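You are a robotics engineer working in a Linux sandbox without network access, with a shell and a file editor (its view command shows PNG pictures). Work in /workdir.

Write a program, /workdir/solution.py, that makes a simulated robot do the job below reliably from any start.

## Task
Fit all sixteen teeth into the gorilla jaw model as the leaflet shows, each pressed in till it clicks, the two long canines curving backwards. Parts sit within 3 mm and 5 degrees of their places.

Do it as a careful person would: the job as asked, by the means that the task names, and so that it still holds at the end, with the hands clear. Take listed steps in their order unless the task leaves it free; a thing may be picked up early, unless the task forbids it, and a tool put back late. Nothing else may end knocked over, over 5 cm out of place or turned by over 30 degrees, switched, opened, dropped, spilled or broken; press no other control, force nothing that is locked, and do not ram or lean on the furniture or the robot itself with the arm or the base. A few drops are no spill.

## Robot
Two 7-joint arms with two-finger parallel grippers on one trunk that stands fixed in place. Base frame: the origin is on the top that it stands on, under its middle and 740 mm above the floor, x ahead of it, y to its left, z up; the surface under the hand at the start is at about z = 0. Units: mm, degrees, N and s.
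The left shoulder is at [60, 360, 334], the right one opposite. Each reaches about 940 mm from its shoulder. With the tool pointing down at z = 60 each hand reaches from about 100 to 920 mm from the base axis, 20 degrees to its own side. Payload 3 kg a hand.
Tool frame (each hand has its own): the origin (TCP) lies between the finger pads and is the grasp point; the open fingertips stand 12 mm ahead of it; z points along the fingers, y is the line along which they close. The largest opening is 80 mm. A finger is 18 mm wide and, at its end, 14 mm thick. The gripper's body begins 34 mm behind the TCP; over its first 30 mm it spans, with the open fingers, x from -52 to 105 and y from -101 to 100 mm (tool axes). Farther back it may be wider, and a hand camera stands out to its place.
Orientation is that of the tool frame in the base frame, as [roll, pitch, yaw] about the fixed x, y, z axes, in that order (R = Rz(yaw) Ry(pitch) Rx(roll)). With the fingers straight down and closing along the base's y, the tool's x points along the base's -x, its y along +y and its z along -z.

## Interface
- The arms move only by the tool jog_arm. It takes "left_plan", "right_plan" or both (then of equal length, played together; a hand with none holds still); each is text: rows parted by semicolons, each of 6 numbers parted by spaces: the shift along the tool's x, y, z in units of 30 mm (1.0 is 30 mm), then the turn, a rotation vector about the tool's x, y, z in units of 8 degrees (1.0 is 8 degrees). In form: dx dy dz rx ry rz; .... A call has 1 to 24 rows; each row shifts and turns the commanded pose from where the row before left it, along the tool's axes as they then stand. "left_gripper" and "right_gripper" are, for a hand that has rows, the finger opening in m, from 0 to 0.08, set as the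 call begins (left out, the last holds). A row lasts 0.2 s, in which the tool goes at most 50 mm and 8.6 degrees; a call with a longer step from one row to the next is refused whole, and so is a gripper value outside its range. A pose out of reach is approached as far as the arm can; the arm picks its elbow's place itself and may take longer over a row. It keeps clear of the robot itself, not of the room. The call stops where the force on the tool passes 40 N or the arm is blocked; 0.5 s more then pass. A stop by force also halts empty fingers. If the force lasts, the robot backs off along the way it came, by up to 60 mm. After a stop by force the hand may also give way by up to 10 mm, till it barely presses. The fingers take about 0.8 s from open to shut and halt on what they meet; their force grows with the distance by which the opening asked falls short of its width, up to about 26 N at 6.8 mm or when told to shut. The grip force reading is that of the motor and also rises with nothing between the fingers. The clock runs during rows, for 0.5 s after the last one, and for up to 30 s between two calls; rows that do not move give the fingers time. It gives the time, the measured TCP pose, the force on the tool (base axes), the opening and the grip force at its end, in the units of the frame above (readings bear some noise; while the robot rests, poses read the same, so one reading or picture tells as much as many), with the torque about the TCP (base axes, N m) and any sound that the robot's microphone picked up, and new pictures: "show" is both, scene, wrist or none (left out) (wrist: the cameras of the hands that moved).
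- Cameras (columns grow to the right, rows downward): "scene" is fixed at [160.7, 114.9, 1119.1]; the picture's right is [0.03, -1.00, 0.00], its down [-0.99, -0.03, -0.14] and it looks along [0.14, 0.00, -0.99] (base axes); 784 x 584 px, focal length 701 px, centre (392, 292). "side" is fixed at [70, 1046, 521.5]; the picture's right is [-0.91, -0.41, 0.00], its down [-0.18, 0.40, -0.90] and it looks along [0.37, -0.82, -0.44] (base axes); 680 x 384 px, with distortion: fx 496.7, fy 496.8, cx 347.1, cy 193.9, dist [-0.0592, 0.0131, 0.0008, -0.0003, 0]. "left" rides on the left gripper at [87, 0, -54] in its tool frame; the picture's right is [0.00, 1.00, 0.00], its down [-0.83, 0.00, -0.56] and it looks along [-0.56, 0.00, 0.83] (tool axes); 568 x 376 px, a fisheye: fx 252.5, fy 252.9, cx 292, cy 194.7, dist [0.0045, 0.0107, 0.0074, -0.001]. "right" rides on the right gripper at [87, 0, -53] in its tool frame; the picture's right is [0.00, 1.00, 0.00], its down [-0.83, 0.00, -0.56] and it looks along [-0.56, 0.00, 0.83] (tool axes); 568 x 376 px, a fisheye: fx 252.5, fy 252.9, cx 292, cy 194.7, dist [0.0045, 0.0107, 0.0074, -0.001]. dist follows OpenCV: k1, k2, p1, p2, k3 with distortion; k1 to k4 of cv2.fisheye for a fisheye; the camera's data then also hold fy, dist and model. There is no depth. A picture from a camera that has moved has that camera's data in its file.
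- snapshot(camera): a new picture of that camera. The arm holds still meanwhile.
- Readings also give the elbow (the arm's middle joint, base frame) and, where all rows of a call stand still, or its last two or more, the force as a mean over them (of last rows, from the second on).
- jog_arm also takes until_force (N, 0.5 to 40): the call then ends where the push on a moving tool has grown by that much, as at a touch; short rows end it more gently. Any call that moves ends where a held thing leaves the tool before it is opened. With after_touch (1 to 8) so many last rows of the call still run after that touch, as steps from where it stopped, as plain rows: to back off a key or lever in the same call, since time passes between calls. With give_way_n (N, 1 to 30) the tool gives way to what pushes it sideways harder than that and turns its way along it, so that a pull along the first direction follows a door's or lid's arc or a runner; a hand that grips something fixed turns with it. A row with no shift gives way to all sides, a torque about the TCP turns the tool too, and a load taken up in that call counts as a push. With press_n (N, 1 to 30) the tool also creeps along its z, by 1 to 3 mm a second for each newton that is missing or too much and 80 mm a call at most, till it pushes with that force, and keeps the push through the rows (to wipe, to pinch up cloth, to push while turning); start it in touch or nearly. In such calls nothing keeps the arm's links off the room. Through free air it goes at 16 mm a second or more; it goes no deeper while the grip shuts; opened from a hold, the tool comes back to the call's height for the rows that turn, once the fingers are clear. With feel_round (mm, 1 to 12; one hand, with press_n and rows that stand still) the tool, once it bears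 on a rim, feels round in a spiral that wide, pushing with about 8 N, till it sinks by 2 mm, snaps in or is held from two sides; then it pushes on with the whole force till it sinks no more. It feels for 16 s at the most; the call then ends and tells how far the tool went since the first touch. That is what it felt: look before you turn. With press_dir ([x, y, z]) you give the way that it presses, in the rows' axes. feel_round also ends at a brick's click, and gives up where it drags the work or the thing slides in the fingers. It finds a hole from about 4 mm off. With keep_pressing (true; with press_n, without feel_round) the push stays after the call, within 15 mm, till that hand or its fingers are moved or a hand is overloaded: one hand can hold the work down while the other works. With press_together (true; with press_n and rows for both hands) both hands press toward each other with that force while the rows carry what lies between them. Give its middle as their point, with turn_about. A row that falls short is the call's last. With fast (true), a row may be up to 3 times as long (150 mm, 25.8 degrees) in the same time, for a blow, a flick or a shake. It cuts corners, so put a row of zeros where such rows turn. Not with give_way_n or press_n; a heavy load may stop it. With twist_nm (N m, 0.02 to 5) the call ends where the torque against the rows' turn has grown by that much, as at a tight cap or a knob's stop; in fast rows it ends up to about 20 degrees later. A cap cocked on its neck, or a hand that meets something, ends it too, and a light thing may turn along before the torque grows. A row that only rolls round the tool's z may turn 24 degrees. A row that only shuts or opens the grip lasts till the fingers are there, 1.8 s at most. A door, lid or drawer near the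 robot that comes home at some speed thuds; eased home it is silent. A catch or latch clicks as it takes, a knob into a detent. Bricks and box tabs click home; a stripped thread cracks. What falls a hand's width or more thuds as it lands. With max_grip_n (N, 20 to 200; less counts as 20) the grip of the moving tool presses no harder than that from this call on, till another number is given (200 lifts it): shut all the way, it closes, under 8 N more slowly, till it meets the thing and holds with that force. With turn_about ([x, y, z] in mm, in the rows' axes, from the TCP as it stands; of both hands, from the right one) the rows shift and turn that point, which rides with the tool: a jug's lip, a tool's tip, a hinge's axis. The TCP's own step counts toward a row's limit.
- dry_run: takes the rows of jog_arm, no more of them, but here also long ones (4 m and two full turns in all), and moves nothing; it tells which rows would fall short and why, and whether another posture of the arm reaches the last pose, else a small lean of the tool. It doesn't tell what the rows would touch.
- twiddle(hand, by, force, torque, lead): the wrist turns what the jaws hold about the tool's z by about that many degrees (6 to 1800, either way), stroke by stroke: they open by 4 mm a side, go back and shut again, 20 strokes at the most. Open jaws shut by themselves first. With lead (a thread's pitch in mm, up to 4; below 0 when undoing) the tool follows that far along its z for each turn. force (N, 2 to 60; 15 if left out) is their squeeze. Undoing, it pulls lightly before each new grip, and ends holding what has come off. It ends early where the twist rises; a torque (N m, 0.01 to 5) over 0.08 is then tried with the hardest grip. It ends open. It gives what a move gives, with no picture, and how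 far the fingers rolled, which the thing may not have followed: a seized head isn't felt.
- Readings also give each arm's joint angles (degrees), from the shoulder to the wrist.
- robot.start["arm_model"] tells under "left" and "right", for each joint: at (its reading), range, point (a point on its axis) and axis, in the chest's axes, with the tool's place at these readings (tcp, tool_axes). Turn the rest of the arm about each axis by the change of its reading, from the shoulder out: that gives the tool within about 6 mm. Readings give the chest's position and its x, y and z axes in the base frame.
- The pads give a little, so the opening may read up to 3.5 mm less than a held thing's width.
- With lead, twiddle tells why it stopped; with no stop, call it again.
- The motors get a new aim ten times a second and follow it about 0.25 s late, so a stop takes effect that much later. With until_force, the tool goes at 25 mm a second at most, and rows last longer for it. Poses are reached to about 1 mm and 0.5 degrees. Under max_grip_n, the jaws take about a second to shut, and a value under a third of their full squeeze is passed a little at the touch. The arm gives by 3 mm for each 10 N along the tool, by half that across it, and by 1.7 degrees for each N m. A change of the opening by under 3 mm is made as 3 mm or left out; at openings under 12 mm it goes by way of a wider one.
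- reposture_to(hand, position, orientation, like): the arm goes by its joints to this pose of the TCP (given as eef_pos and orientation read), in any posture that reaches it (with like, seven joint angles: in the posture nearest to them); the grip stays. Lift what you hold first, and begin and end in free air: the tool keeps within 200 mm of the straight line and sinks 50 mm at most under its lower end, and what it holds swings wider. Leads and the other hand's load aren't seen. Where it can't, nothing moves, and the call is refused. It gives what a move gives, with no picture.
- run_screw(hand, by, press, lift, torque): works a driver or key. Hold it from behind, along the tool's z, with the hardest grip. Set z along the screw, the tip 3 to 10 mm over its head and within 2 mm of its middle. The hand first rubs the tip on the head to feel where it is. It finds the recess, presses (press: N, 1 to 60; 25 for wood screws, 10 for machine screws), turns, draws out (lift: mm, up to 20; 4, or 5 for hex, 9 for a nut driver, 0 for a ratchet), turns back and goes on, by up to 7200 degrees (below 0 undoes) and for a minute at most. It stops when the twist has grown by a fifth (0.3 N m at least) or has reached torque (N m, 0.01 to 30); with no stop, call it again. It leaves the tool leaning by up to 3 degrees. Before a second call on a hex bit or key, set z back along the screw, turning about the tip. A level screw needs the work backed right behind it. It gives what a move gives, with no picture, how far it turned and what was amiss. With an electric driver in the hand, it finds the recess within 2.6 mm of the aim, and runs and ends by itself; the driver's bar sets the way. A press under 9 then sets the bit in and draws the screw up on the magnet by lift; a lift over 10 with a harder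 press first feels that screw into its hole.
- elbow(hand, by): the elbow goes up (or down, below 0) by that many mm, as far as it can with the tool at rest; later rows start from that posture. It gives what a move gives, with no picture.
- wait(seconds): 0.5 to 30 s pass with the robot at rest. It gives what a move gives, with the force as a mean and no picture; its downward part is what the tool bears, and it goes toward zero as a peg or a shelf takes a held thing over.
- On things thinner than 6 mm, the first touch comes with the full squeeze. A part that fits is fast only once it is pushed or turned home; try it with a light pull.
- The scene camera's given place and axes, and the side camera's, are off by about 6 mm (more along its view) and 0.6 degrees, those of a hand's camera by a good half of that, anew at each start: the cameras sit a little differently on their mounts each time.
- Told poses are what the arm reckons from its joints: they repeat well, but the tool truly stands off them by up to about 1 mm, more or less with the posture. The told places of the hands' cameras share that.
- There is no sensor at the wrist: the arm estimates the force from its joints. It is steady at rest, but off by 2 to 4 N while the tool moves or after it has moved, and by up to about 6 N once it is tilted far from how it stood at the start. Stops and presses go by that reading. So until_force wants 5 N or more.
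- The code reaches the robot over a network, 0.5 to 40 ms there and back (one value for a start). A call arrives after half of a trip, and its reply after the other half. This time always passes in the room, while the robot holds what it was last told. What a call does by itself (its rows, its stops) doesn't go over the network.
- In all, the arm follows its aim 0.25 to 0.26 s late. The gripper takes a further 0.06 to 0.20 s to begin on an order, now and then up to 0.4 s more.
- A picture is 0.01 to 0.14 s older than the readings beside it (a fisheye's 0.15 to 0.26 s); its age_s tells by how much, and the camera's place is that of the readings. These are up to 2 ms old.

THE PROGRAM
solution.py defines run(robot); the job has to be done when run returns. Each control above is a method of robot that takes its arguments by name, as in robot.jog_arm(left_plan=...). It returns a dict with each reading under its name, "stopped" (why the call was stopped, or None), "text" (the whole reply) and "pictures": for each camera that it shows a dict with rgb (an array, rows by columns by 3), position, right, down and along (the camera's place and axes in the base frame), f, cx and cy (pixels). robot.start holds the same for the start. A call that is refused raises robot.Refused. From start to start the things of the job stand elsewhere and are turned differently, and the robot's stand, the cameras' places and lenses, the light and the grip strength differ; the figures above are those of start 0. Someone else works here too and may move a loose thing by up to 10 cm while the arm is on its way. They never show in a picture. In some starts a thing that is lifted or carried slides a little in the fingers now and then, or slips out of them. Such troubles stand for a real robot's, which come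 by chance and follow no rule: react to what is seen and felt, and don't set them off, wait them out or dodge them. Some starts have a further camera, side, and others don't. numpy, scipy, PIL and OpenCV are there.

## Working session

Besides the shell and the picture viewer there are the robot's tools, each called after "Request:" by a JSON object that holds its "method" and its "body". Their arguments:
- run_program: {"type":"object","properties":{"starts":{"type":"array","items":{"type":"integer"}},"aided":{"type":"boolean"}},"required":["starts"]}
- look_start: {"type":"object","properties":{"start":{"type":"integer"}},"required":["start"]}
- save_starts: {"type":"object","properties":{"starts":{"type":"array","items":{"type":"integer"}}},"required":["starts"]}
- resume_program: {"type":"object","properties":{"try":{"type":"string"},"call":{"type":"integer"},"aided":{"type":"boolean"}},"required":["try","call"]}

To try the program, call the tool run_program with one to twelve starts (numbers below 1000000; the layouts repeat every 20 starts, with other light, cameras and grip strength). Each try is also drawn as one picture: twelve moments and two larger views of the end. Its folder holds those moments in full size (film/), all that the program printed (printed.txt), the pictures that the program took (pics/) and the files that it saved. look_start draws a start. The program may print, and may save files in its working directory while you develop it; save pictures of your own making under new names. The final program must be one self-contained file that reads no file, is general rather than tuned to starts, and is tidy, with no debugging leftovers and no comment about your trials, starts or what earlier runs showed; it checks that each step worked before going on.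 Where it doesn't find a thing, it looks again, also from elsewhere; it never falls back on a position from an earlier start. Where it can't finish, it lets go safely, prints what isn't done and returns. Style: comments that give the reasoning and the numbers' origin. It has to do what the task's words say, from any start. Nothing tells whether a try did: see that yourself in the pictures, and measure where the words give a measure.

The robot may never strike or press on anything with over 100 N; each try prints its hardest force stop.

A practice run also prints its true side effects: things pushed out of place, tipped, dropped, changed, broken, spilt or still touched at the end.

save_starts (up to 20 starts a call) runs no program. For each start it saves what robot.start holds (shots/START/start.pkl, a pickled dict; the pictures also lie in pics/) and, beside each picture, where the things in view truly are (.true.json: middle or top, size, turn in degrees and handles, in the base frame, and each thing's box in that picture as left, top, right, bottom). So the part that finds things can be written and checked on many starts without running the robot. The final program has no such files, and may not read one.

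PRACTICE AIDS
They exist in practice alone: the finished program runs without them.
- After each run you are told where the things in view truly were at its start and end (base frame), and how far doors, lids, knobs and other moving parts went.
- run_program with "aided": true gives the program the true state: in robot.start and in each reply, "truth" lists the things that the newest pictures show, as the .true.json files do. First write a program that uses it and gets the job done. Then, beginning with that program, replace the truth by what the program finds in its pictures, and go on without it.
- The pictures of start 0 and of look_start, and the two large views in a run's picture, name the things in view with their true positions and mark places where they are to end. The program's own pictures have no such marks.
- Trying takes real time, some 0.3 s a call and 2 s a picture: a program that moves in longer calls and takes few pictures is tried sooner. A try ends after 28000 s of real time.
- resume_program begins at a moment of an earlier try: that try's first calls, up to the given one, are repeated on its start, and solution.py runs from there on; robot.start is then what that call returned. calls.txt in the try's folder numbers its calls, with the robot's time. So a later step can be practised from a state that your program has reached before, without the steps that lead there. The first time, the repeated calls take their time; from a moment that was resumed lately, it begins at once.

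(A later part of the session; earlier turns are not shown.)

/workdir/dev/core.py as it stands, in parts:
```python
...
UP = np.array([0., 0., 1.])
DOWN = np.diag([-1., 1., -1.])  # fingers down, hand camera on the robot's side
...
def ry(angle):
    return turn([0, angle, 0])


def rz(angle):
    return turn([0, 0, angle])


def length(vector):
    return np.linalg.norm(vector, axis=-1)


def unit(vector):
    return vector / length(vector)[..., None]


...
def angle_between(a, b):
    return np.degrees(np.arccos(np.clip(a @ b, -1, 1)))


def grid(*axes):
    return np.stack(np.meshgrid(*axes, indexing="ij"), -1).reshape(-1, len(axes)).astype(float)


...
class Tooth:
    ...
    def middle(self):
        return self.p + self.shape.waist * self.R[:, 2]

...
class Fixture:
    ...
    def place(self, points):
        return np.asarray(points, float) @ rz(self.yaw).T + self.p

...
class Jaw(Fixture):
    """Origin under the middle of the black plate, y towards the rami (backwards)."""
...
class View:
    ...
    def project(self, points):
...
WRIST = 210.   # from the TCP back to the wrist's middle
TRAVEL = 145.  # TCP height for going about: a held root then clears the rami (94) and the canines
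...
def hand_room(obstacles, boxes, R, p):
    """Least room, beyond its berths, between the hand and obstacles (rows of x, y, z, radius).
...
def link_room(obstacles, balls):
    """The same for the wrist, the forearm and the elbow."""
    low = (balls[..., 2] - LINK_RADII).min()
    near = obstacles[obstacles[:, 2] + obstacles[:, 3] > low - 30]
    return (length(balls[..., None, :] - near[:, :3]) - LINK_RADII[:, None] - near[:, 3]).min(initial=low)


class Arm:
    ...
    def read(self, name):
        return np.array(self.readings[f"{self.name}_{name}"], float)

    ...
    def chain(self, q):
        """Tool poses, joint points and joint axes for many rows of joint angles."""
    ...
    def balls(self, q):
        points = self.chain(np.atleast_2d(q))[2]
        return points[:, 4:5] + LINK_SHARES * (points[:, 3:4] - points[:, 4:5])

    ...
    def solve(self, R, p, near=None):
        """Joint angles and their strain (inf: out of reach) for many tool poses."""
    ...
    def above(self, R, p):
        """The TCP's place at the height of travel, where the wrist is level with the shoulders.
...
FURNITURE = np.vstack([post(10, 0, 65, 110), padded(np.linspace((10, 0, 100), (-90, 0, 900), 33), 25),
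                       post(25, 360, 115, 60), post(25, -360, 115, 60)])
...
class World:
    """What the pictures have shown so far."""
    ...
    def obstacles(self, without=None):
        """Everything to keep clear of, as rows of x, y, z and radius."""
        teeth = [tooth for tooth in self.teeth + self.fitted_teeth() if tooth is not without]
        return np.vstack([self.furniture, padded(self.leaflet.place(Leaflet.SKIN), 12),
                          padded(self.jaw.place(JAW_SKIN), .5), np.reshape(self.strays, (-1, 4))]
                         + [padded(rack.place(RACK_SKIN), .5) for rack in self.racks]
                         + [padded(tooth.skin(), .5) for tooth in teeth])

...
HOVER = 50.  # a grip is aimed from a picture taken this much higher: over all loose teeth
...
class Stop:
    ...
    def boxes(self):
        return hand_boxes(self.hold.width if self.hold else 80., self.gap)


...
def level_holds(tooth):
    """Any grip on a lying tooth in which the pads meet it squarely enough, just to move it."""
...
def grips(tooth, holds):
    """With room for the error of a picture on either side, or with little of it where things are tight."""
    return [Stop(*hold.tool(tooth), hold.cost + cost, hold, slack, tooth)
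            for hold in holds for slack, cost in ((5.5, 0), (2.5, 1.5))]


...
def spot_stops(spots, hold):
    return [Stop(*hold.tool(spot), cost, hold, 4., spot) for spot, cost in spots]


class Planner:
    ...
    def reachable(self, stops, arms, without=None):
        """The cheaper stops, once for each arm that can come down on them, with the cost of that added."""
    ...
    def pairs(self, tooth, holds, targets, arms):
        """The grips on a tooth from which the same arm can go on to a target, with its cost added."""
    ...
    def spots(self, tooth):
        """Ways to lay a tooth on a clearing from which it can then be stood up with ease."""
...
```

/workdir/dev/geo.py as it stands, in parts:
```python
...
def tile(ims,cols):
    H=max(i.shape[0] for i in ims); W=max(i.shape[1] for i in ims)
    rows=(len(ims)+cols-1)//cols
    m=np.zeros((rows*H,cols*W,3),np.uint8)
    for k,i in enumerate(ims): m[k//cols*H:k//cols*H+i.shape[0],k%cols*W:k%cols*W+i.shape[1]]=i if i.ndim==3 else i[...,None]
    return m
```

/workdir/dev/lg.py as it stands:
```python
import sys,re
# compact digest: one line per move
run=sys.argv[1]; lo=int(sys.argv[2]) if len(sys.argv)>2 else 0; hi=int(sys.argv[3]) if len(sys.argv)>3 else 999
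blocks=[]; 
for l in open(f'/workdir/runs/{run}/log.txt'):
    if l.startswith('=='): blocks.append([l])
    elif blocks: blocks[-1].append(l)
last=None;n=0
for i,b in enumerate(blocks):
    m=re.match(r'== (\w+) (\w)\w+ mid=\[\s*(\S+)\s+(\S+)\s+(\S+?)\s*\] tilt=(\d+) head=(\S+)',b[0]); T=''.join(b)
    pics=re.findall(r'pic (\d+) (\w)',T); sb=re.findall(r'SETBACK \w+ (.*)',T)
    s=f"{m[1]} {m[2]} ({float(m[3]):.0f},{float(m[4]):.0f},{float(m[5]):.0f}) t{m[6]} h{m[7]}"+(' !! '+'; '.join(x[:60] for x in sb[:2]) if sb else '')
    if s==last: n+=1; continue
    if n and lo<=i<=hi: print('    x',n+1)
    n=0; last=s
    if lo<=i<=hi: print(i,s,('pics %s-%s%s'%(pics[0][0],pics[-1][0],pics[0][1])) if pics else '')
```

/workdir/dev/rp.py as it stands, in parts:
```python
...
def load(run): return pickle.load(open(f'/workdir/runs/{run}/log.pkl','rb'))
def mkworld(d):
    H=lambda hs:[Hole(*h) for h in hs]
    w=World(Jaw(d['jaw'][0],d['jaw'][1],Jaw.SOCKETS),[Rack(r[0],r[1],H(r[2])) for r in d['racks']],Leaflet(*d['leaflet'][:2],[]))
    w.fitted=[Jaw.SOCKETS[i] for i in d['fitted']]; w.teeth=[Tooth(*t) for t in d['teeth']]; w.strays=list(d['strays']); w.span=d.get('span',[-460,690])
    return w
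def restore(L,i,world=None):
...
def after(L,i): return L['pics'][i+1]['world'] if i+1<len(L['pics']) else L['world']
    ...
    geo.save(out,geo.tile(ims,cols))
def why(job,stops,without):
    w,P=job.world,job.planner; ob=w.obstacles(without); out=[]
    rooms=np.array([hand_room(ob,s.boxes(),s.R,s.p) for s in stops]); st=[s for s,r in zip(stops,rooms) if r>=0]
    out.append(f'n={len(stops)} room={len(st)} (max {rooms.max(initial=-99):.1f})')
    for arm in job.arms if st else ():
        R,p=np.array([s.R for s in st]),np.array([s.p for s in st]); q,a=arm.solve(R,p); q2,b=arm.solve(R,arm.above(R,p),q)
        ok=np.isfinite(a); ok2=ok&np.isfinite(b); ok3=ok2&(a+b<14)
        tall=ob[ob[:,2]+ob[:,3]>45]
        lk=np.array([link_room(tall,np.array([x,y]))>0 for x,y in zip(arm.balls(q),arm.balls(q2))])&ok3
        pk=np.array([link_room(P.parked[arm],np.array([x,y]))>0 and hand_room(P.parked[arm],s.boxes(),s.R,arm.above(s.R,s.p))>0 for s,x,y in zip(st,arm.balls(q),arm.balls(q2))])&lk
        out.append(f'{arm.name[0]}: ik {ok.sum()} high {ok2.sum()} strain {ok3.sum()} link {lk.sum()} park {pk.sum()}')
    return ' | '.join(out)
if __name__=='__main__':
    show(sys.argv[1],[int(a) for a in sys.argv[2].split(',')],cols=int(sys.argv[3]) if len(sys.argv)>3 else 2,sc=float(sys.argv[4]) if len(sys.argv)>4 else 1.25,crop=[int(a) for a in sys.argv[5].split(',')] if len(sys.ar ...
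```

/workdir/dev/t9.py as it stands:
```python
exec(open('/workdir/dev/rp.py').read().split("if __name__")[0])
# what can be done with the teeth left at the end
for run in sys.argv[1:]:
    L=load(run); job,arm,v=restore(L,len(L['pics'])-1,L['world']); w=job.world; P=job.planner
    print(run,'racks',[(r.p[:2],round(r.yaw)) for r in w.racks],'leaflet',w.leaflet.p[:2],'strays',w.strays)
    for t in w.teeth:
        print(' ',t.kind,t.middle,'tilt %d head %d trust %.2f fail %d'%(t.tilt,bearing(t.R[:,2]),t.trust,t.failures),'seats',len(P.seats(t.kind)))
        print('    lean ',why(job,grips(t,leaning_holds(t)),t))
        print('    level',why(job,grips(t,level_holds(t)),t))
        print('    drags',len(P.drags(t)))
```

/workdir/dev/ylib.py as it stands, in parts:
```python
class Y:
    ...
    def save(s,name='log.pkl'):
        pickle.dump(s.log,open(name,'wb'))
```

```bash
cd /workdir; cat > dev/t10.py <<'EOF'
exec(open('/workdir/dev/rp.py').read().split("if __name__")[0])
for run in ('018_start8','018_start3'):
    L=load(run); job,arm,v=restore(L,len(L['pics'])-1,L['world']); w=job.world; P=job.planner
    t=w.teeth[0]; sp=P.spots(t); print(t.kind,len(sp),[ (s.middle[:2].round(),round(c)) for s,c in sp[:3]])
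    takes=sorted(P.reachable(grips(t,level_holds(t)),job.arms,t),key=P.effort); print(len(takes))
    for k in takes[:2]: print(k.arm.name,k.p,k.cost,why(job,spot_stops(sp,k.hold),t))
    print(len(P.pairs(t,level_holds,partial(spot_stops,sp),job.arms)))
EOF
python dev/t10.py;  python dev/lg.py 018_start8 | head -30;  python dev/lg.py 018_start3 | grep -n "no move"
```

```text
molar 34 [(array([290., 600.]), 5), (array([290., 600.]), 5), (array([350., 600.]), 5)]
0
0
incisor 34 [(array([290., 570.]), 7), (array([260., 540.]), 7), (array([290., 570.]), 7)]
1
right [320.6 380.6  16.8] 6.697602924262389 n=34 room=30 (max 20.0) | l: ik 21 high 21 strain 21 link 21 park 21 | r: ik 3 high 3 strain 3 link 3 park 1
0
0 stand_up m (379,-253,14) t64 h-66 pics 17-18r
1 fit m (326,-42,34) t0 h0 pics 19-20l
2 stand_up m (324,555,14) t66 h131 pics 21-22l
3 fit m (325,-42,34) t0 h0 pics 23-24r
4 stand_up m (469,-131,13) t64 h-164 pics 25-26l
5 fit m (387,-136,34) t0 h0 pics 27-28l
6 shift m (360,7,14) t65 h-51 pics 29-29l
7 stand_up m (200,-90,14) t65 h-21 pics 30-31l
8 fit m (325,-43,35) t0 h0 pics 32-33r
9 shift m (429,518,15) t71 h118 pics 34-34l
10 stand_up m (470,570,15) t71 h28 pics 35-36l
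11 fit m (342,-193,34) t0 h0 pics 37-38l
12 shift i (274,431,8) t94 h155 !! no move; no move pics 39-41l
13 shift m (290,477,14) t65 h-125 !! from close by, there is no room to take the molar; no move pics 42-42l
14 stand_up p (438,353,11) t78 h35 pics 43-44l
15 fit p (380,373,34) t0 h0 pics 45-46r
16 shift p (243,290,10) t77 h15 !! from close by, there is no room to take the premolar pics 47-47l
17 shift p (286,-10,10) t78 h7 pics 48-48l
18 stand_up p (200,-60,10) t78 h7 pics 49-50l
19 fit p (380,373,34) t0 h0 pics 51-52r
20 shift p (271,-161,10) t78 h83 pics 53-53l
21 stand_up p (200,-180,10) t78 h-7 pics 54-55l
22 fit p (380,373,34) t0 h0 pics 56-57r
23 shift p (243,290,10) t78 h15 pics 58-58r
24 stand_up p (200,-60,10) t78 h15 pics 59-60l
25 fit p (380,372,34) t0 h0 pics 61-63r
26 stand_up i (380,598,8) t95 h95 !! the incisor isn't where it was pics 64-65l
27 stand_up i (461,593,8) t92 h116 pics 66-67l
28 fit i (337,-141,34) t0 h0 pics 68-69r
29 stand_up i (470,-182,7) t86 h-143 !! from close by, there is no room to take the incisor pics 70-70l
35:34 fit i (424,-44,34) t0 h0 !! no move; no move pics 80-83r
38:37 fit c (428,-93,34) t0 h0 !! no move; no move pics 87-90r
```

```bash
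cd /workdir; python - <<'EOF'
import re
s=open('dev/rp.py').read()
a=s.index('def why'); b=s.index("if __name__")
s=s[:a]+'''def why(job,stops,without):
    w,P=job.world,job.planner; ob=w.obstacles(without); out=[]
    rooms=np.array([hand_room(ob,s.boxes(),s.R,s.p) for s in stops]); st=[s for s,r in zip(stops,rooms) if r>=0]
    out.append(f'n={len(stops)} room={len(st)} (max {rooms.max(initial=-99):.1f})')
    for arm in job.arms if st else ():
        R,p=np.array([s.R for s in st]),np.array([s.p for s in st]); hover, high = p + np.clip(TRAVEL - p[:, 2:], 0, HOVER) * UP, arm.above(R, p)
        q,a=arm.solve(R,p); q1,c=arm.solve(R,hover,q); q2,b=arm.solve(R,high,q1)
        ok=np.isfinite(a); ok1=ok&np.isfinite(c); ok2=ok1&np.isfinite(b); ok3=ok2&(a+b+c<21)
        tall=ob[ob[:,2]+ob[:,3]>45]
        lk=np.array([link_room(tall,np.array([x,y]))>0 for x,y in zip(arm.balls(q),arm.balls(q2))])&ok3
        pk=np.array([link_room(P.parked[arm],np.array([x,y]))>0 for s,x,y in zip(st,arm.balls(q),arm.balls(q2))])&lk
        al=np.vstack([tall,P.parked[arm]])
        hd=np.array([all(hand_room(al,s.boxes(),s.R,way)>0 for way in (h,(2*v+h)/3)) for s,h,v in zip(st,high,hover)])&pk
        out.append(f'{arm.name[0]}: ik {ok.sum()} hover {ok1.sum()} high {ok2.sum()} strain {ok3.sum()} link {lk.sum()} park {pk.sum()} hand {hd.sum()}')
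    return ' | '.join(out)
'''+s[b:]
s=s.replace("w=World(Jaw(d['jaw'][0],d['jaw'][1],Jaw.SOCKETS)","w=World(Jaw(d['jaw'][0],d['jaw'][1],H(d['jaw'][2]))").replace("w.fitted=[Jaw.SOCKETS[i] for","w.fitted=[w.jaw.holes[i] for")
open('dev/rp.py','w').write(s)
EOF
python dev/t9.py 018_start3 018_start8; python - <<'EOF'
exec(open('/workdir/dev/rp.py').read().split("if __name__")[0])
L=load('018_start8'); job,arm,v=restore(L,5); a=job.arms[0]; print(a.low,a.high); print(a.points)
EOF
```

```text
018_start3 racks [(array([408.7, 401.9]), 84), (array([ 406. , -119.1]), 96)] leaflet [589.7  88.9] strays []
  incisor [323.9 387.9   7.5] tilt 87 head 83 trust 0.98 fail 0 seats 8
    lean  n=14 room=0 (max -2.5)
    level n=474 room=32 (max 13.5) | l: ik 22 hover 0 high 0 strain 0 link 0 park 0 hand 0 | r: ik 31 hover 31 high 27 strain 27 link 27 park 3 hand 1
    drags 0
  canine [343.9 433.8  12. ] tilt 94 head 91 trust 0.99 fail 0 seats 4
    lean  n=14 room=0 (max -2.5)
    level n=346 room=0 (max -2.2)
    drags 0
018_start8 racks [(array([357.2, 398.6]), 84), (array([ 358.5, -113.9]), 96)] leaflet [540.9 169.9] strays []
  molar [290.3 476.1  13.7] tilt 64 head -125 trust 1.52 fail 1 seats 12
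    lean  n=14 room=0 (max -2.5)
    level n=964 room=93 (max 10.0) | l: ik 82 hover 0 high 0 strain 0 link 0 park 0 hand 0 | r: ik 2 hover 2 high 0 strain 0 link 0 park 0 hand 0
    drags 0
  canine [539.1 -35.3  12. ] tilt 94 head 141 trust 0.14 fail 0 seats 0
    lean  n=14 room=0 (max -15.0)
    level n=328 room=0 (max -15.0)
    drags 0
[-164.  -99. -164.    6. -164.  -33. -209.] [164.  99. 164. 174. 164. 179. 119.]
[[ 60.1 360.1 334. ]
 [ 60.1 360.1 334. ]
 [  2.1 358.  644.7]
 [ 83.1 360.2 659.8]
 [447.8 370.2 514.4]
 [447.8 370.2 514.4]
 [535.8 372.6 407.4]]
```

```bash
cd /workdir; python - <<'EOF'
exec(open('/workdir/dev/rp.py').read().split("if __name__")[0])
L=load('018_start8'); job,arm,v=restore(L,5); a=job.arms[0]
rs=np.arange(100,420,4.)
for name,Rl in [('vert',np.eye(3))]+[(f'lean{l} dir{d}',rz(d)@ry(l)@rz(-d)) for l in (15,30,45) for d in (0,45,90,180)]:
    out=[]
    for z in (20,35,50,70,100,145):
        best=999;bw=0
        for yaw in (0,90,180,270):
            R=Rl@rz(yaw)@DOWN
            p=np.c_[60+rs,360+0*rs,z+0*rs]; q,s=a.solve(np.tile(R,(len(rs),1,1)),p)
            ok=np.nonzero(s<7)[0]
            if len(ok) and rs[ok[0]]<best: best=rs[ok[0]]; W=p[ok[0]]-WRIST*R[:,2]-a.shoulder; bw=(length(W[:2]),length(W),q[ok[0]][[1,3,5]].round())
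        out.append(f'{best:.0f}({bw[0]:.0f},{bw[1]:.0f})' if best<999 else '-')
    print(name,*out,bw[2] if best<999 else '')
EOF
```

```text
vert 164(164,194) 208(208,226) 308(308,317) 320(320,324) 324(324,325) 324(324,325) [-16. 170.  26.]
lean15 dir0 248(302,322) 256(310,325) 260(314,325) 264(318,324) 268(322,324) 268(322,323) [-19. 169.  45.]
lean15 dir45 236(277,298) 252(293,308) 264(305,315) 272(313,319) 280(321,322) 280(321,321) [-19. 170.  42.]
lean15 dir90 212(219,245) 240(246,264) 264(269,281) 284(289,295) 296(301,302) 312(317,317) [-17. 170.  31.]
lean15 dir180 332(278,299) 248(194,216) 252(198,214) 304(250,257) 360(306,307) 372(318,318) [ -9. 170.   4.]
lean30 dir0 192(297,325) 196(301,323) 204(309,325) 208(313,324) 208(313,317) 208(313,313) [-20. 170.  60.]
lean30 dir45 200(284,313) 204(288,311) 208(292,309) 224(307,318) 228(311,315) 228(311,311) [-19. 170.  57.]
lean30 dir90 216(240,274) 232(255,280) 248(269,288) 260(280,292) 280(299,303) 288(306,306) [-17. 170.  44.]
lean30 dir180 - - - - - 412(307,307) [  2. 169. -21.]
lean45 dir0 128(276,322) 136(284,322) 140(288,319) 148(296,318) 152(300,312) 152(300,303) [-16. 170.  71.]
lean45 dir45 140(266,314) 148(274,312) 160(285,315) 168(292,314) 176(300,312) 176(300,303) [-16. 170.  69.]
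lean45 dir90 184(236,289) 200(249,291) 216(262,295) 228(272,295) 244(285,298) 260(299,302) [-14. 170.  58.]
lean45 dir180 - - - - - - 
```

```bash
cd /workdir; grep -c "== drag" runs/*/log.txt | grep -v ":0"; grep -A14 "== drag" runs/01[78]*/log.txt | cut -c1-220 | head -70
```

```text
runs/009_start0/log.txt:52
runs/013_start0/log.txt:15
runs/015_start0/log.txt:1
runs/017_start3/log.txt:1
runs/017_start6/log.txt:1
runs/018_start10/log.txt:1
runs/017_start3/log.txt:== drag premolar mid=[437.7 515.5  10.4] tilt=78 head=-60 floor=0.0 trust=1.89 fail=1 t=972 cpu=172
runs/017_start3/log.txt-   [524] jog_arm left p=[456.  533.4 144.8] F=[ 0.  -1.7  0.8] gap=79.9 heard=None stop=None
runs/017_start3/log.txt-   [525] reposture_to left p=[435.3 513.9 145. ] F=[1.5 0.5 0.4] gap=79.9 heard=None stop=None
runs/017_start3/log.txt-   [526] jog_arm left p=[435.3 514.2  81.2] F=[-0.5 -0.9  1.3] gap=79.9 heard=None stop=None
runs/017_start3/log.txt-   [527] pic 71 left
runs/017_start3/log.txt-   [528] jog_arm left p=[435.3 514.2  81.2] F=[-0.5 -0.7  1.2] gap=0.0 heard=None stop=None
runs/017_start3/log.txt-   [529] jog_arm left p=[435.7 513.4  33.7] F=[ 0.5 -0.9  0.7] gap=0.0 heard=None stop=stopped in row 2 (left hand): the force on the tool changed by as much as was asked; the commanded pose now l
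runs/017_start3/log.txt-   [530] jog_arm left p=[408.7 540.3  34.5] F=[ 4.5 -5.2  9.7] gap=0.0 heard=None stop=None
runs/017_start3/log.txt-   [531] jog_arm left p=[405.2 541.7  59.8] F=[ 0.  -0.2 -1.7] gap=0.0 heard=None stop=None
runs/017_start3/log.txt-   [535] pic 72 left
runs/017_start3/log.txt-== shift premolar mid=[414.1 539.9  10.6] tilt=77 head=-60 floor=0.0 trust=0.90 fail=1 t=1007 cpu=181
runs/017_start3/log.txt-   [538] pic 73 left
runs/017_start3/log.txt-  took premolar mid=[414.7 539.7  10.2] tilt=77 head=-60 floor=0.0 trust=1.67 fail=1 left p=[414.7 539.7  14. ] lean=0 slack=5.5 w=23.2 cost=6.4 drop=0.0 gap 21.8  | err=[ 0.2  0.1 -0.9] true p ti
runs/017_start3/log.txt-== stand_up premolar mid=[380.  660.   10.6] tilt=77 head=60 floor=0.0 trust=0.50 fail=2 t=1036 cpu=185
runs/017_start3/log.txt-   [550] pic 74 left
--
runs/017_start6/log.txt:== drag canine mid=[492.7 -30.   12. ] tilt=96 head=31 floor=0.0 trust=1.33 fail=1 t=1188 cpu=182
runs/017_start6/log.txt-   [662] jog_arm left p=[377.1 -47.4 145.2] F=[-1.1 -0.2 -1.4] gap=79.6 heard=None stop=None
runs/017_start6/log.txt-   [663] reposture_to left p=[533.8 312.6 246.1] F=[-1.  -0.1 -0.8] gap=79.6 heard=None stop=None
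runs/017_start6/log.txt-   [664] reposture_to left p=[379.9 619.5 330.1] F=[-1.  -0.2 -0.7] gap=79.6 heard=None stop=None
runs/017_start6/log.txt-   [665] reposture_to right p=[ 548.9 -367.9  251.4] F=[-0.8  0.   0. ] gap=79.9 heard=None stop=None
runs/017_start6/log.txt-   [666] reposture_to right p=[492.8 -34.2 145.3] F=[0.9 0.4 0.2] gap=79.9 heard=None stop=None
runs/017_start6/log.txt-   [667] jog_arm right p=[492.7 -33.1  84.6] F=[ 0.8 -0.8  1.7] gap=79.9 heard=None stop=None
runs/017_start6/log.txt-   [668] pic 79 right
runs/017_start6/log.txt-   [669] jog_arm right p=[492.3 -32.3  84.4] F=[ 1.  -1.6  0.7] gap=0.0 heard=None stop=None
runs/017_start6/log.txt-   [670] jog_arm right p=[492.4 -32.   36.3] F=[1.3 0.2 1.5] gap=0.0 heard=None stop=stopped in row 2 (right hand): the force on the tool changed by as much as was asked; the commanded pose now li
runs/017_start6/log.txt-   [671] jog_arm right p=[455.1 -31.1  37.2] F=[4.4 0.5 9.2] gap=0.0 heard=None stop=None
runs/017_start6/log.txt-   [672] jog_arm right p=[451.7 -32.7  62.1] F=[1.3 0.5 0.9] gap=0.0 heard=None stop=None
runs/017_start6/log.txt-   [676] pic 80 right
runs/017_start6/log.txt-== shift incisor mid=[526.8 -50.    7.7] tilt=87 head=159 floor=0.0 trust=1.34 fail=1 t=1230 cpu=188
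runs/017_start6/log.txt-   [684] pic 81 left
--
runs/018_start10/log.txt:== drag molar mid=[282.7 248.5  13.4] tilt=66 head=-86 floor=0.0 trust=1.54 fail=1 t=560 cpu=96
runs/018_start10/log.txt-   [313] jog_arm right p=[294.9 141.2 144.1] F=[ 1.1 -0.2  2. ] gap=32.6 heard=None stop=None
runs/018_start10/log.txt-   [314] reposture_to right p=[314.3 231.6 145.3] F=[ 0.5 -0.1  1.7] gap=32.6 heard=None stop=None
runs/018_start10/log.txt-   [315] jog_arm right p=[282.6 247.3  87.3] F=[ 0.5 -0.4  1.3] gap=79.6 heard=None stop=None
runs/018_start10/log.txt-   [316] pic 43 right
runs/018_start10/log.txt-  refresh Rack True [-0.3 -0.5 -0.4] -0.06
runs/018_start10/log.txt-   [317] jog_arm right p=[283.2 246.4  87.1] F=[0.2 2.  2.2] gap=0.0 heard=None stop=None
runs/018_start10/log.txt-   [318] jog_arm right p=[282.6 246.6  39.7] F=[0.3 0.9 3.7] gap=0.0 heard=None stop=stopped in row 2 (right hand): the force on the tool changed by as much as was asked; the commanded pose now l
runs/018_start10/log.txt-   [319] jog_arm right p=[242.3 246.5  40.9] F=[1.7 2.2 7.3] gap=0.0 heard=None stop=None
runs/018_start10/log.txt-   [320] jog_arm right p=[242.6 244.9  67.2] F=[0.8 0.8 0.7] gap=0.0 heard=None stop=None
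runs/018_start10/log.txt-   [325] pic 44 right
runs/018_start10/log.txt-  refresh Rack True [-0.3  0.1 -0. ] 0.00
runs/018_start10/log.txt-== stand_up molar mid=[260.  251.8  14.6] tilt=70 head=-113 floor=0.0 trust=0.94 fail=2 t=598 cpu=102
runs/018_start10/log.txt-   [329] pic 45 right
runs/018_start10/log.txt-  refresh Rack True [ 1.8  0.3 -0.5] -0.04
```

```bash
cd /workdir; python - <<'EOF'
exec(open('/workdir/dev/rp.py').read().split("if __name__")[0])
import glob,os,json
for run in sorted(os.path.basename(p) for p in glob.glob('/workdir/runs/01[78]_*')):
    L=load(run); lf=L['world']['leaflet']
    tr=[t for t in L['pics'][0]['truth'] if 'tooth' not in t['name']]
    if run.endswith('1'): print([t['name'] for t in tr])
    t=[t for t in tr if 'leaf' in t['name']]
    print(run,lf[0],lf[1],[(x['centre'],x['size'],x['yaw'],x['tilt']) for x in t])
EOF
```

```text
['gorilla jaw model']
017_start1 0 [603.5  -0.    0. ] []
017_start2 -6 [592.8  88.8   0. ] []
017_start3 -2 [589.8  88.9   0. ] []
017_start4 -2 [602.4 147.8   0. ] []
017_start5 0 [606.8 176.5   0. ] []
017_start6 -2 [580.6 116.1   0. ] []
018_start10 4 [597.6   1.5   0. ] []
['gorilla jaw model']
018_start11 4 [604.6 189.6   0. ] []
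018_start12 -4 [544.9  76.4   0. ] []
018_start3 -2 [589.7  88.9   0. ] []
018_start4 -2 [602.4 147.8   0. ] []
018_start7 -2 [519.6 -61.6   0. ] []
018_start8 -6 [540.9 169.9   0. ] []
018_start9 2 [592.6 100.5   0. ] []
```

```bash
cd /workdir; cat > dev/t11.py <<'EOF'
exec(open('/workdir/dev/rp.py').read().split("if __name__")[0])
ims=[]
for run in sys.argv[1:]:
    L=load(run); lf=mkworld(L['world']).leaflet; best=None
    for i,d in enumerate(L['pics'][:18]):
        if d['cam']=='scene' or i<4: continue
        P=d['pic']; pts=lf.place(grid([0],np.linspace(-215,215,9),[0]))-P['position']
        sc=(unit(pts)@np.array(P['along'])>.72).sum()-length(pts).min()/200
        if best is None or sc>best[0]: best=(sc,i)
    i=best[1]; job,arm,v=restore(L,i,L['world']); s=1.35
    im=np.clip(cv2.resize(v.rgb,None,fx=s,fy=s,interpolation=cv2.INTER_CUBIC),0,255)
    for x,col in ((0,(255,0,0)),(-10,(0,0,255))):
        for u in (v.project(lf.place(grid([x],np.linspace(-215,215,44),[0])))+.5)*s: cv2.circle(im,(int(u[0]),int(u[1])),1,col,-1)
    for y in (-215,215):
        for u in (v.project(lf.place(np.linspace((0,y,0),(150,y,260),31)))+.5)*s: cv2.circle(im,(int(u[0]),int(u[1])),1,(255,0,0),-1)
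    ims.append(im)
geo.save('/workdir/v/o.png',geo.tile(ims,2))
EOF
python dev/t11.py 018_start7 018_start8 018_start12 017_start6
```

```text
(no output)
```

View /workdir/v/o.png

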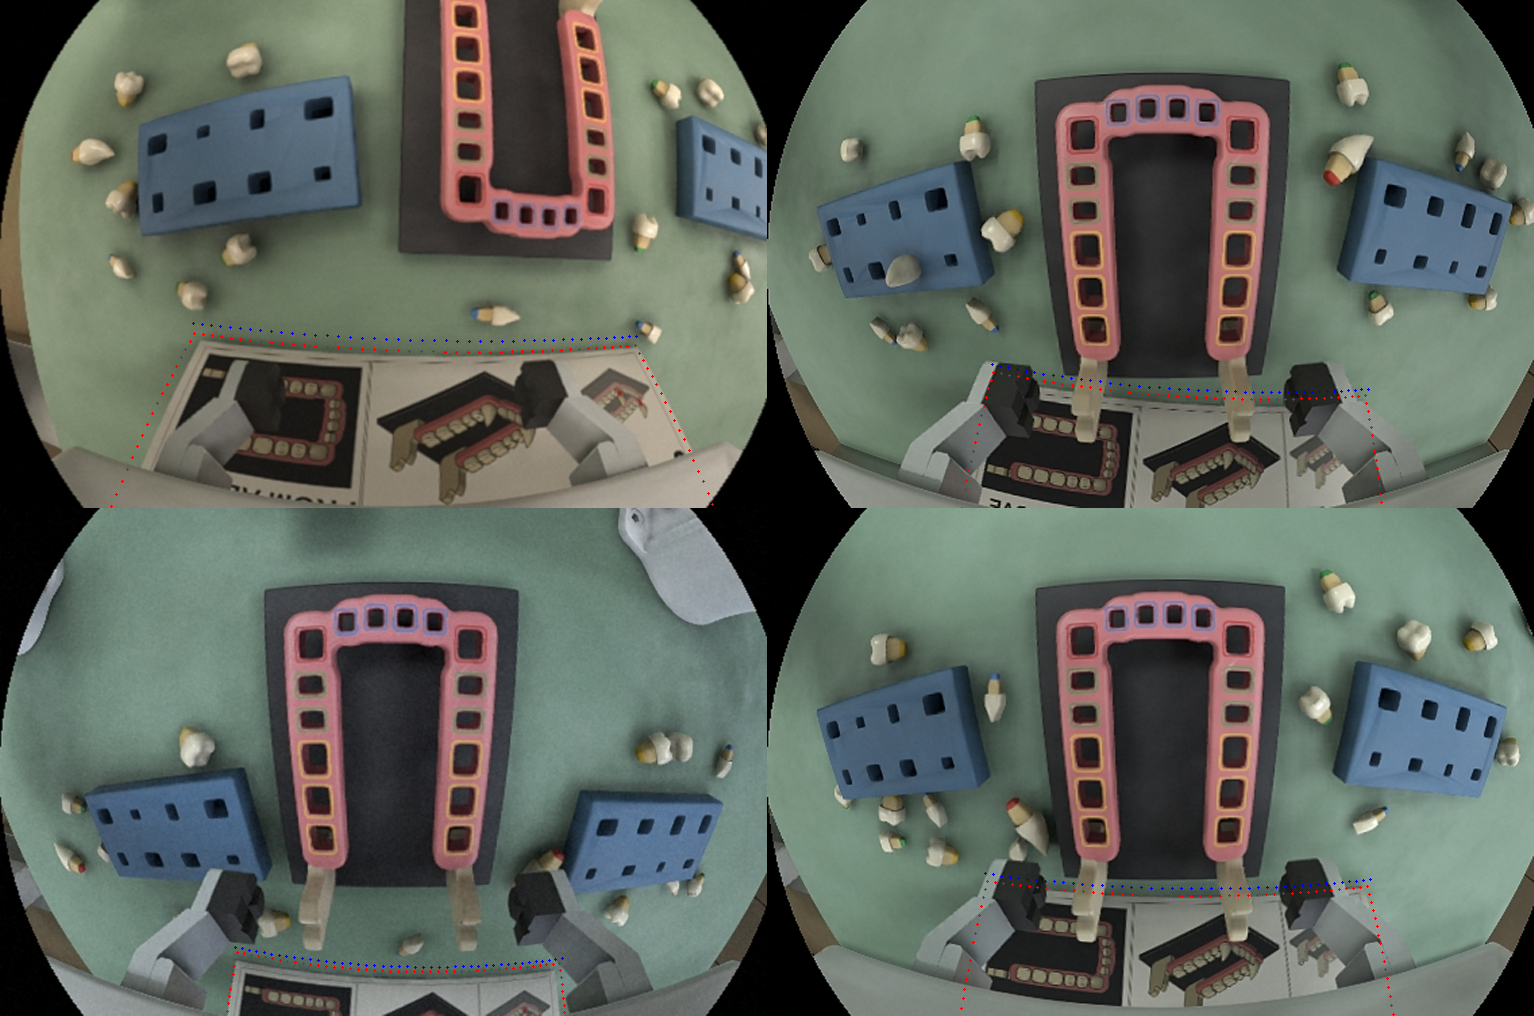

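```bash
cd /workdir; grep -c "didn't get to" runs/018*/log.txt; sed -n '330,346p' runs/018_start12/calls.txt | cut -c1-330; ls runs/018_start12
```

```text
runs/018_start10/log.txt:0
runs/018_start11/log.txt:0
runs/018_start12/log.txt:12
runs/018_start3/log.txt:0
runs/018_start4/log.txt:2
runs/018_start7/log.txt:0
runs/018_start8/log.txt:0
runs/018_start9/log.txt:0
330 620.5 s reposture_to
331 624.5 s reposture_to
332 628.5 s reposture_to
333 630.3 s reposture_to
334 632.1 s jog_arm
335 634.6 s jog_arm
336 636.4 s jog_arm
337 640.0 s jog_arm
338 641.1 s jog_arm
339 642.2 s reposture_to
340 643.9 s reposture_to
341 644.8 s reposture_to
342 646.1 s jog_arm
343 649.6 s jog_arm
344 650.5 s jog_arm
345 651.4 s reposture_to
346 652.7 s jog_arm
calls.txt
film
film.png
log.pkl
log.txt
pics
printed.txt
solution.py
```

```bash
cd /workdir; cat > dev/t10.py <<'EOF'
exec(open('/workdir/dev/rp.py').read().split("if __name__")[0])
L=load('018_start12'); job,arm,v=restore(L,41,after(L,41)); w=job.world; P=job.planner
t=[t for t in w.teeth if length(t.middle[:2]-(230,270))<10][0]
seats=P.seats('molar'); st=sorted(P.pairs(t,leaning_holds,partial(rack_stops,seats),job.arms),key=lambda s:s.cost)
for s in st[:12:2]:
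    a=s.arm; hv=s.p+50*UP; q,_=a.solve(s.R[None],hv[None],s.q[None]); b=a.balls(q)[0]; pts=a.chain(q)[2][0]
    print(a.name,'%.1f'%s.cost,s.p,'lean %.0f'%angle_between(-s.R[:,2],UP),'q',q[0],'wrist',b[0],'j7',pts[6],'elbow',b[-1],'d sh',length(b[0]-job.arms[0].shoulder).round(),'rod', (length(b[:,None]-FURNITURE[5:38,:3]).min(1)).round())
for i in (44,45):
    r=L['pics'][i]['read']; print(i,r['right_eef_pos'],r['right_orientation'],r['right_joint angles'])
EOF
python dev/t10.py; sed -n '204,222p' runs/018_start12/log.txt | cut -c1-200; grep -B3 "didn't get" runs/018_start4/log.txt | cut -c1-200
```

```text
right 7.2 [229.1 267.1  16.8] lean 30 q [  77.4   38.    -5.9  120.9  -20.3   -9.4 -158.3] wrist [208.9  91.  205.2] j7 [214.4 219.3 153.4] elbow [ 124.9 -109.   532.5] d sh 333.0 rod [229. 204. 189. 188. 200.]
right 8.7 [229.1 267.1  16.8] lean 30 q [  77.4   38.    -5.9  120.9  -20.3   -9.4 -158.3] wrist [208.9  91.  205.2] j7 [214.4 219.3 153.4] elbow [ 124.9 -109.   532.5] d sh 333.0 rod [229. 204. 189. 188. 200.]
44 [230.4, 265.9, 70.3] [-179.8, -35.0, 72.6] [83.5, 39.4, -13.4, 122.3, -23.3, -17.6, -152.5]
45 [231.8, 266.7, 67.3] [180.0, -35.0, 75.8] [79.6, 39.8, -10.4, 121.4, -26.6, -17.8, -154.1]
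== stand_up molar mid=[230.  270.   14.8] tilt=69 head=-107 floor=0.0 trust=0.50 fail=7 t=737 cpu=167
   [388] pic 44 right
!! SETBACK advance the right arm didn't get to its aim
PRINT Beginning anew: the right arm didn't get to its aim.
== stand_up molar mid=[231.9 269.8  15.1] tilt=70 head=-104 floor=0.0 trust=1.58 fail=8 t=754 cpu=176
   [395] pic 45 right
  took molar mid=[230.9 269.4  14.5] tilt=70 head=-104 floor=0.0 trust=1.58 fail=8 right p=[230.2 266.5  16.7] lean=35 slack=5.5 w=26.0 cost=14.5 drop=0.0 gap 24.4  | err=[ 0.3 -0.   0.4] true m tilt=
   [404] pic 46 right
  in hand: shift [-0.2  0.6  0.6] turn [ 0.  -0.2  0.1] support 0.98  | err=[ 0.  -0.5 -0.4] true m tilt=0
  refresh Rack True [-0.3  1.8 -0.2] 0.03
  bring right p=[ 364.9 -174.7   45. ] lean=35 slack=4.0 w=26.0 cost=7.2 drop=6.7 hole=(-25,-26)
   [405] jog_arm right p=[ 364.9 -174.9   79.7] F=[ 0.  -1.   0.6] gap=24.4 heard=None stop=None
   [406] jog_arm right p=[ 365.3 -174.7   45. ] F=[-0.3 -0.3  1.8] gap=24.4 heard=None stop=None
   [407] jog_arm right p=[ 365.3 -174.7   45. ] F=[-0.4 -0.5  1.9] gap=34.5 heard=None stop=None
== fit molar mid=[ 364.2 -173.3   34.3] tilt=0 head=0 floor=0.0 trust=0.50 fail=9 t=785 cpu=180
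   [412] pic 47 right
  refresh Rack True [ 0.4 -0.6 -0.2] -0.03
  took molar mid=[ 364.  -174.7   34.1] tilt=1 head=-156 floor=0.0 trust=1.79 fail=9 right p=[ 363.9 -174.7   42.6] lean=1 slack=5.5 w=26.0 cost=5.3 drop=0.0 gap 24.4  | err=[ 0.1 -0.7 -0. ] true m ti
   [419] pic 48 right
   [612] pic 73 left
  refresh Rack True [-0.1  0.1  0. ] -0.19
   [614] jog_arm left p=[467.1 349.6  35.1] F=[ 0.5 -1.1  3.8] gap=27.6 heard=None stop=stopped in row 2 (left hand): the force on the tool changed by as much as was asked; the commanded pose now lies
!! SETBACK advance the left arm didn't get to its aim
PRINT Beginning anew: the left arm didn't get to its aim.
```

```bash
cd /workdir; python - <<'EOF'
import pickle,glob,numpy as np
np.set_printoptions(precision=0,suppress=True)
Q=[]
for p in sorted(glob.glob('/workdir/runs/01[78]_*')):
    L=pickle.load(open(p+'/log.pkl','rb'))
    for i,d in enumerate(L['pics']):
        if d['cam']=='scene': continue
        q=np.array(d['read'][d['cam']+'_joint angles']); Q.append(q)
        if q[5]<-8: print(p[-11:],i,d['cam'],q,np.array(d['read'][d['cam']+'_eef_pos']),d['where'][-3:])
Q=np.array(Q); print(len(Q)); print(np.percentile(Q,[0,1,5,50,95,99,100],axis=0))
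EOF
```

```text
018_start12 44 right [  84.   39.  -13.  122.  -23.  -18. -152.] [230. 266.  70.] ['approach', 'hover', 'look']
018_start12 45 right [  80.   40.  -10.  121.  -27.  -18. -154.] [232. 267.  67.] ['approach', 'hover', 'look']
1540
[[ -62.  -34.  -18.   37. -156.  -18. -199.]
 [ -44.  -21.  -11.   56. -133.    7. -184.]
 [ -25.  -10.   -5.   71.  -36.   15. -168.]
 [  40.   20.    2.  127.    0.   47.  -18.]
 [  66.   54.   10.  161.   49.   79.   58.]
 [  71.   65.   20.  169.   95.   90.   79.]
 [  84.   74.   79.  170.  147.  105.  113.]]
```

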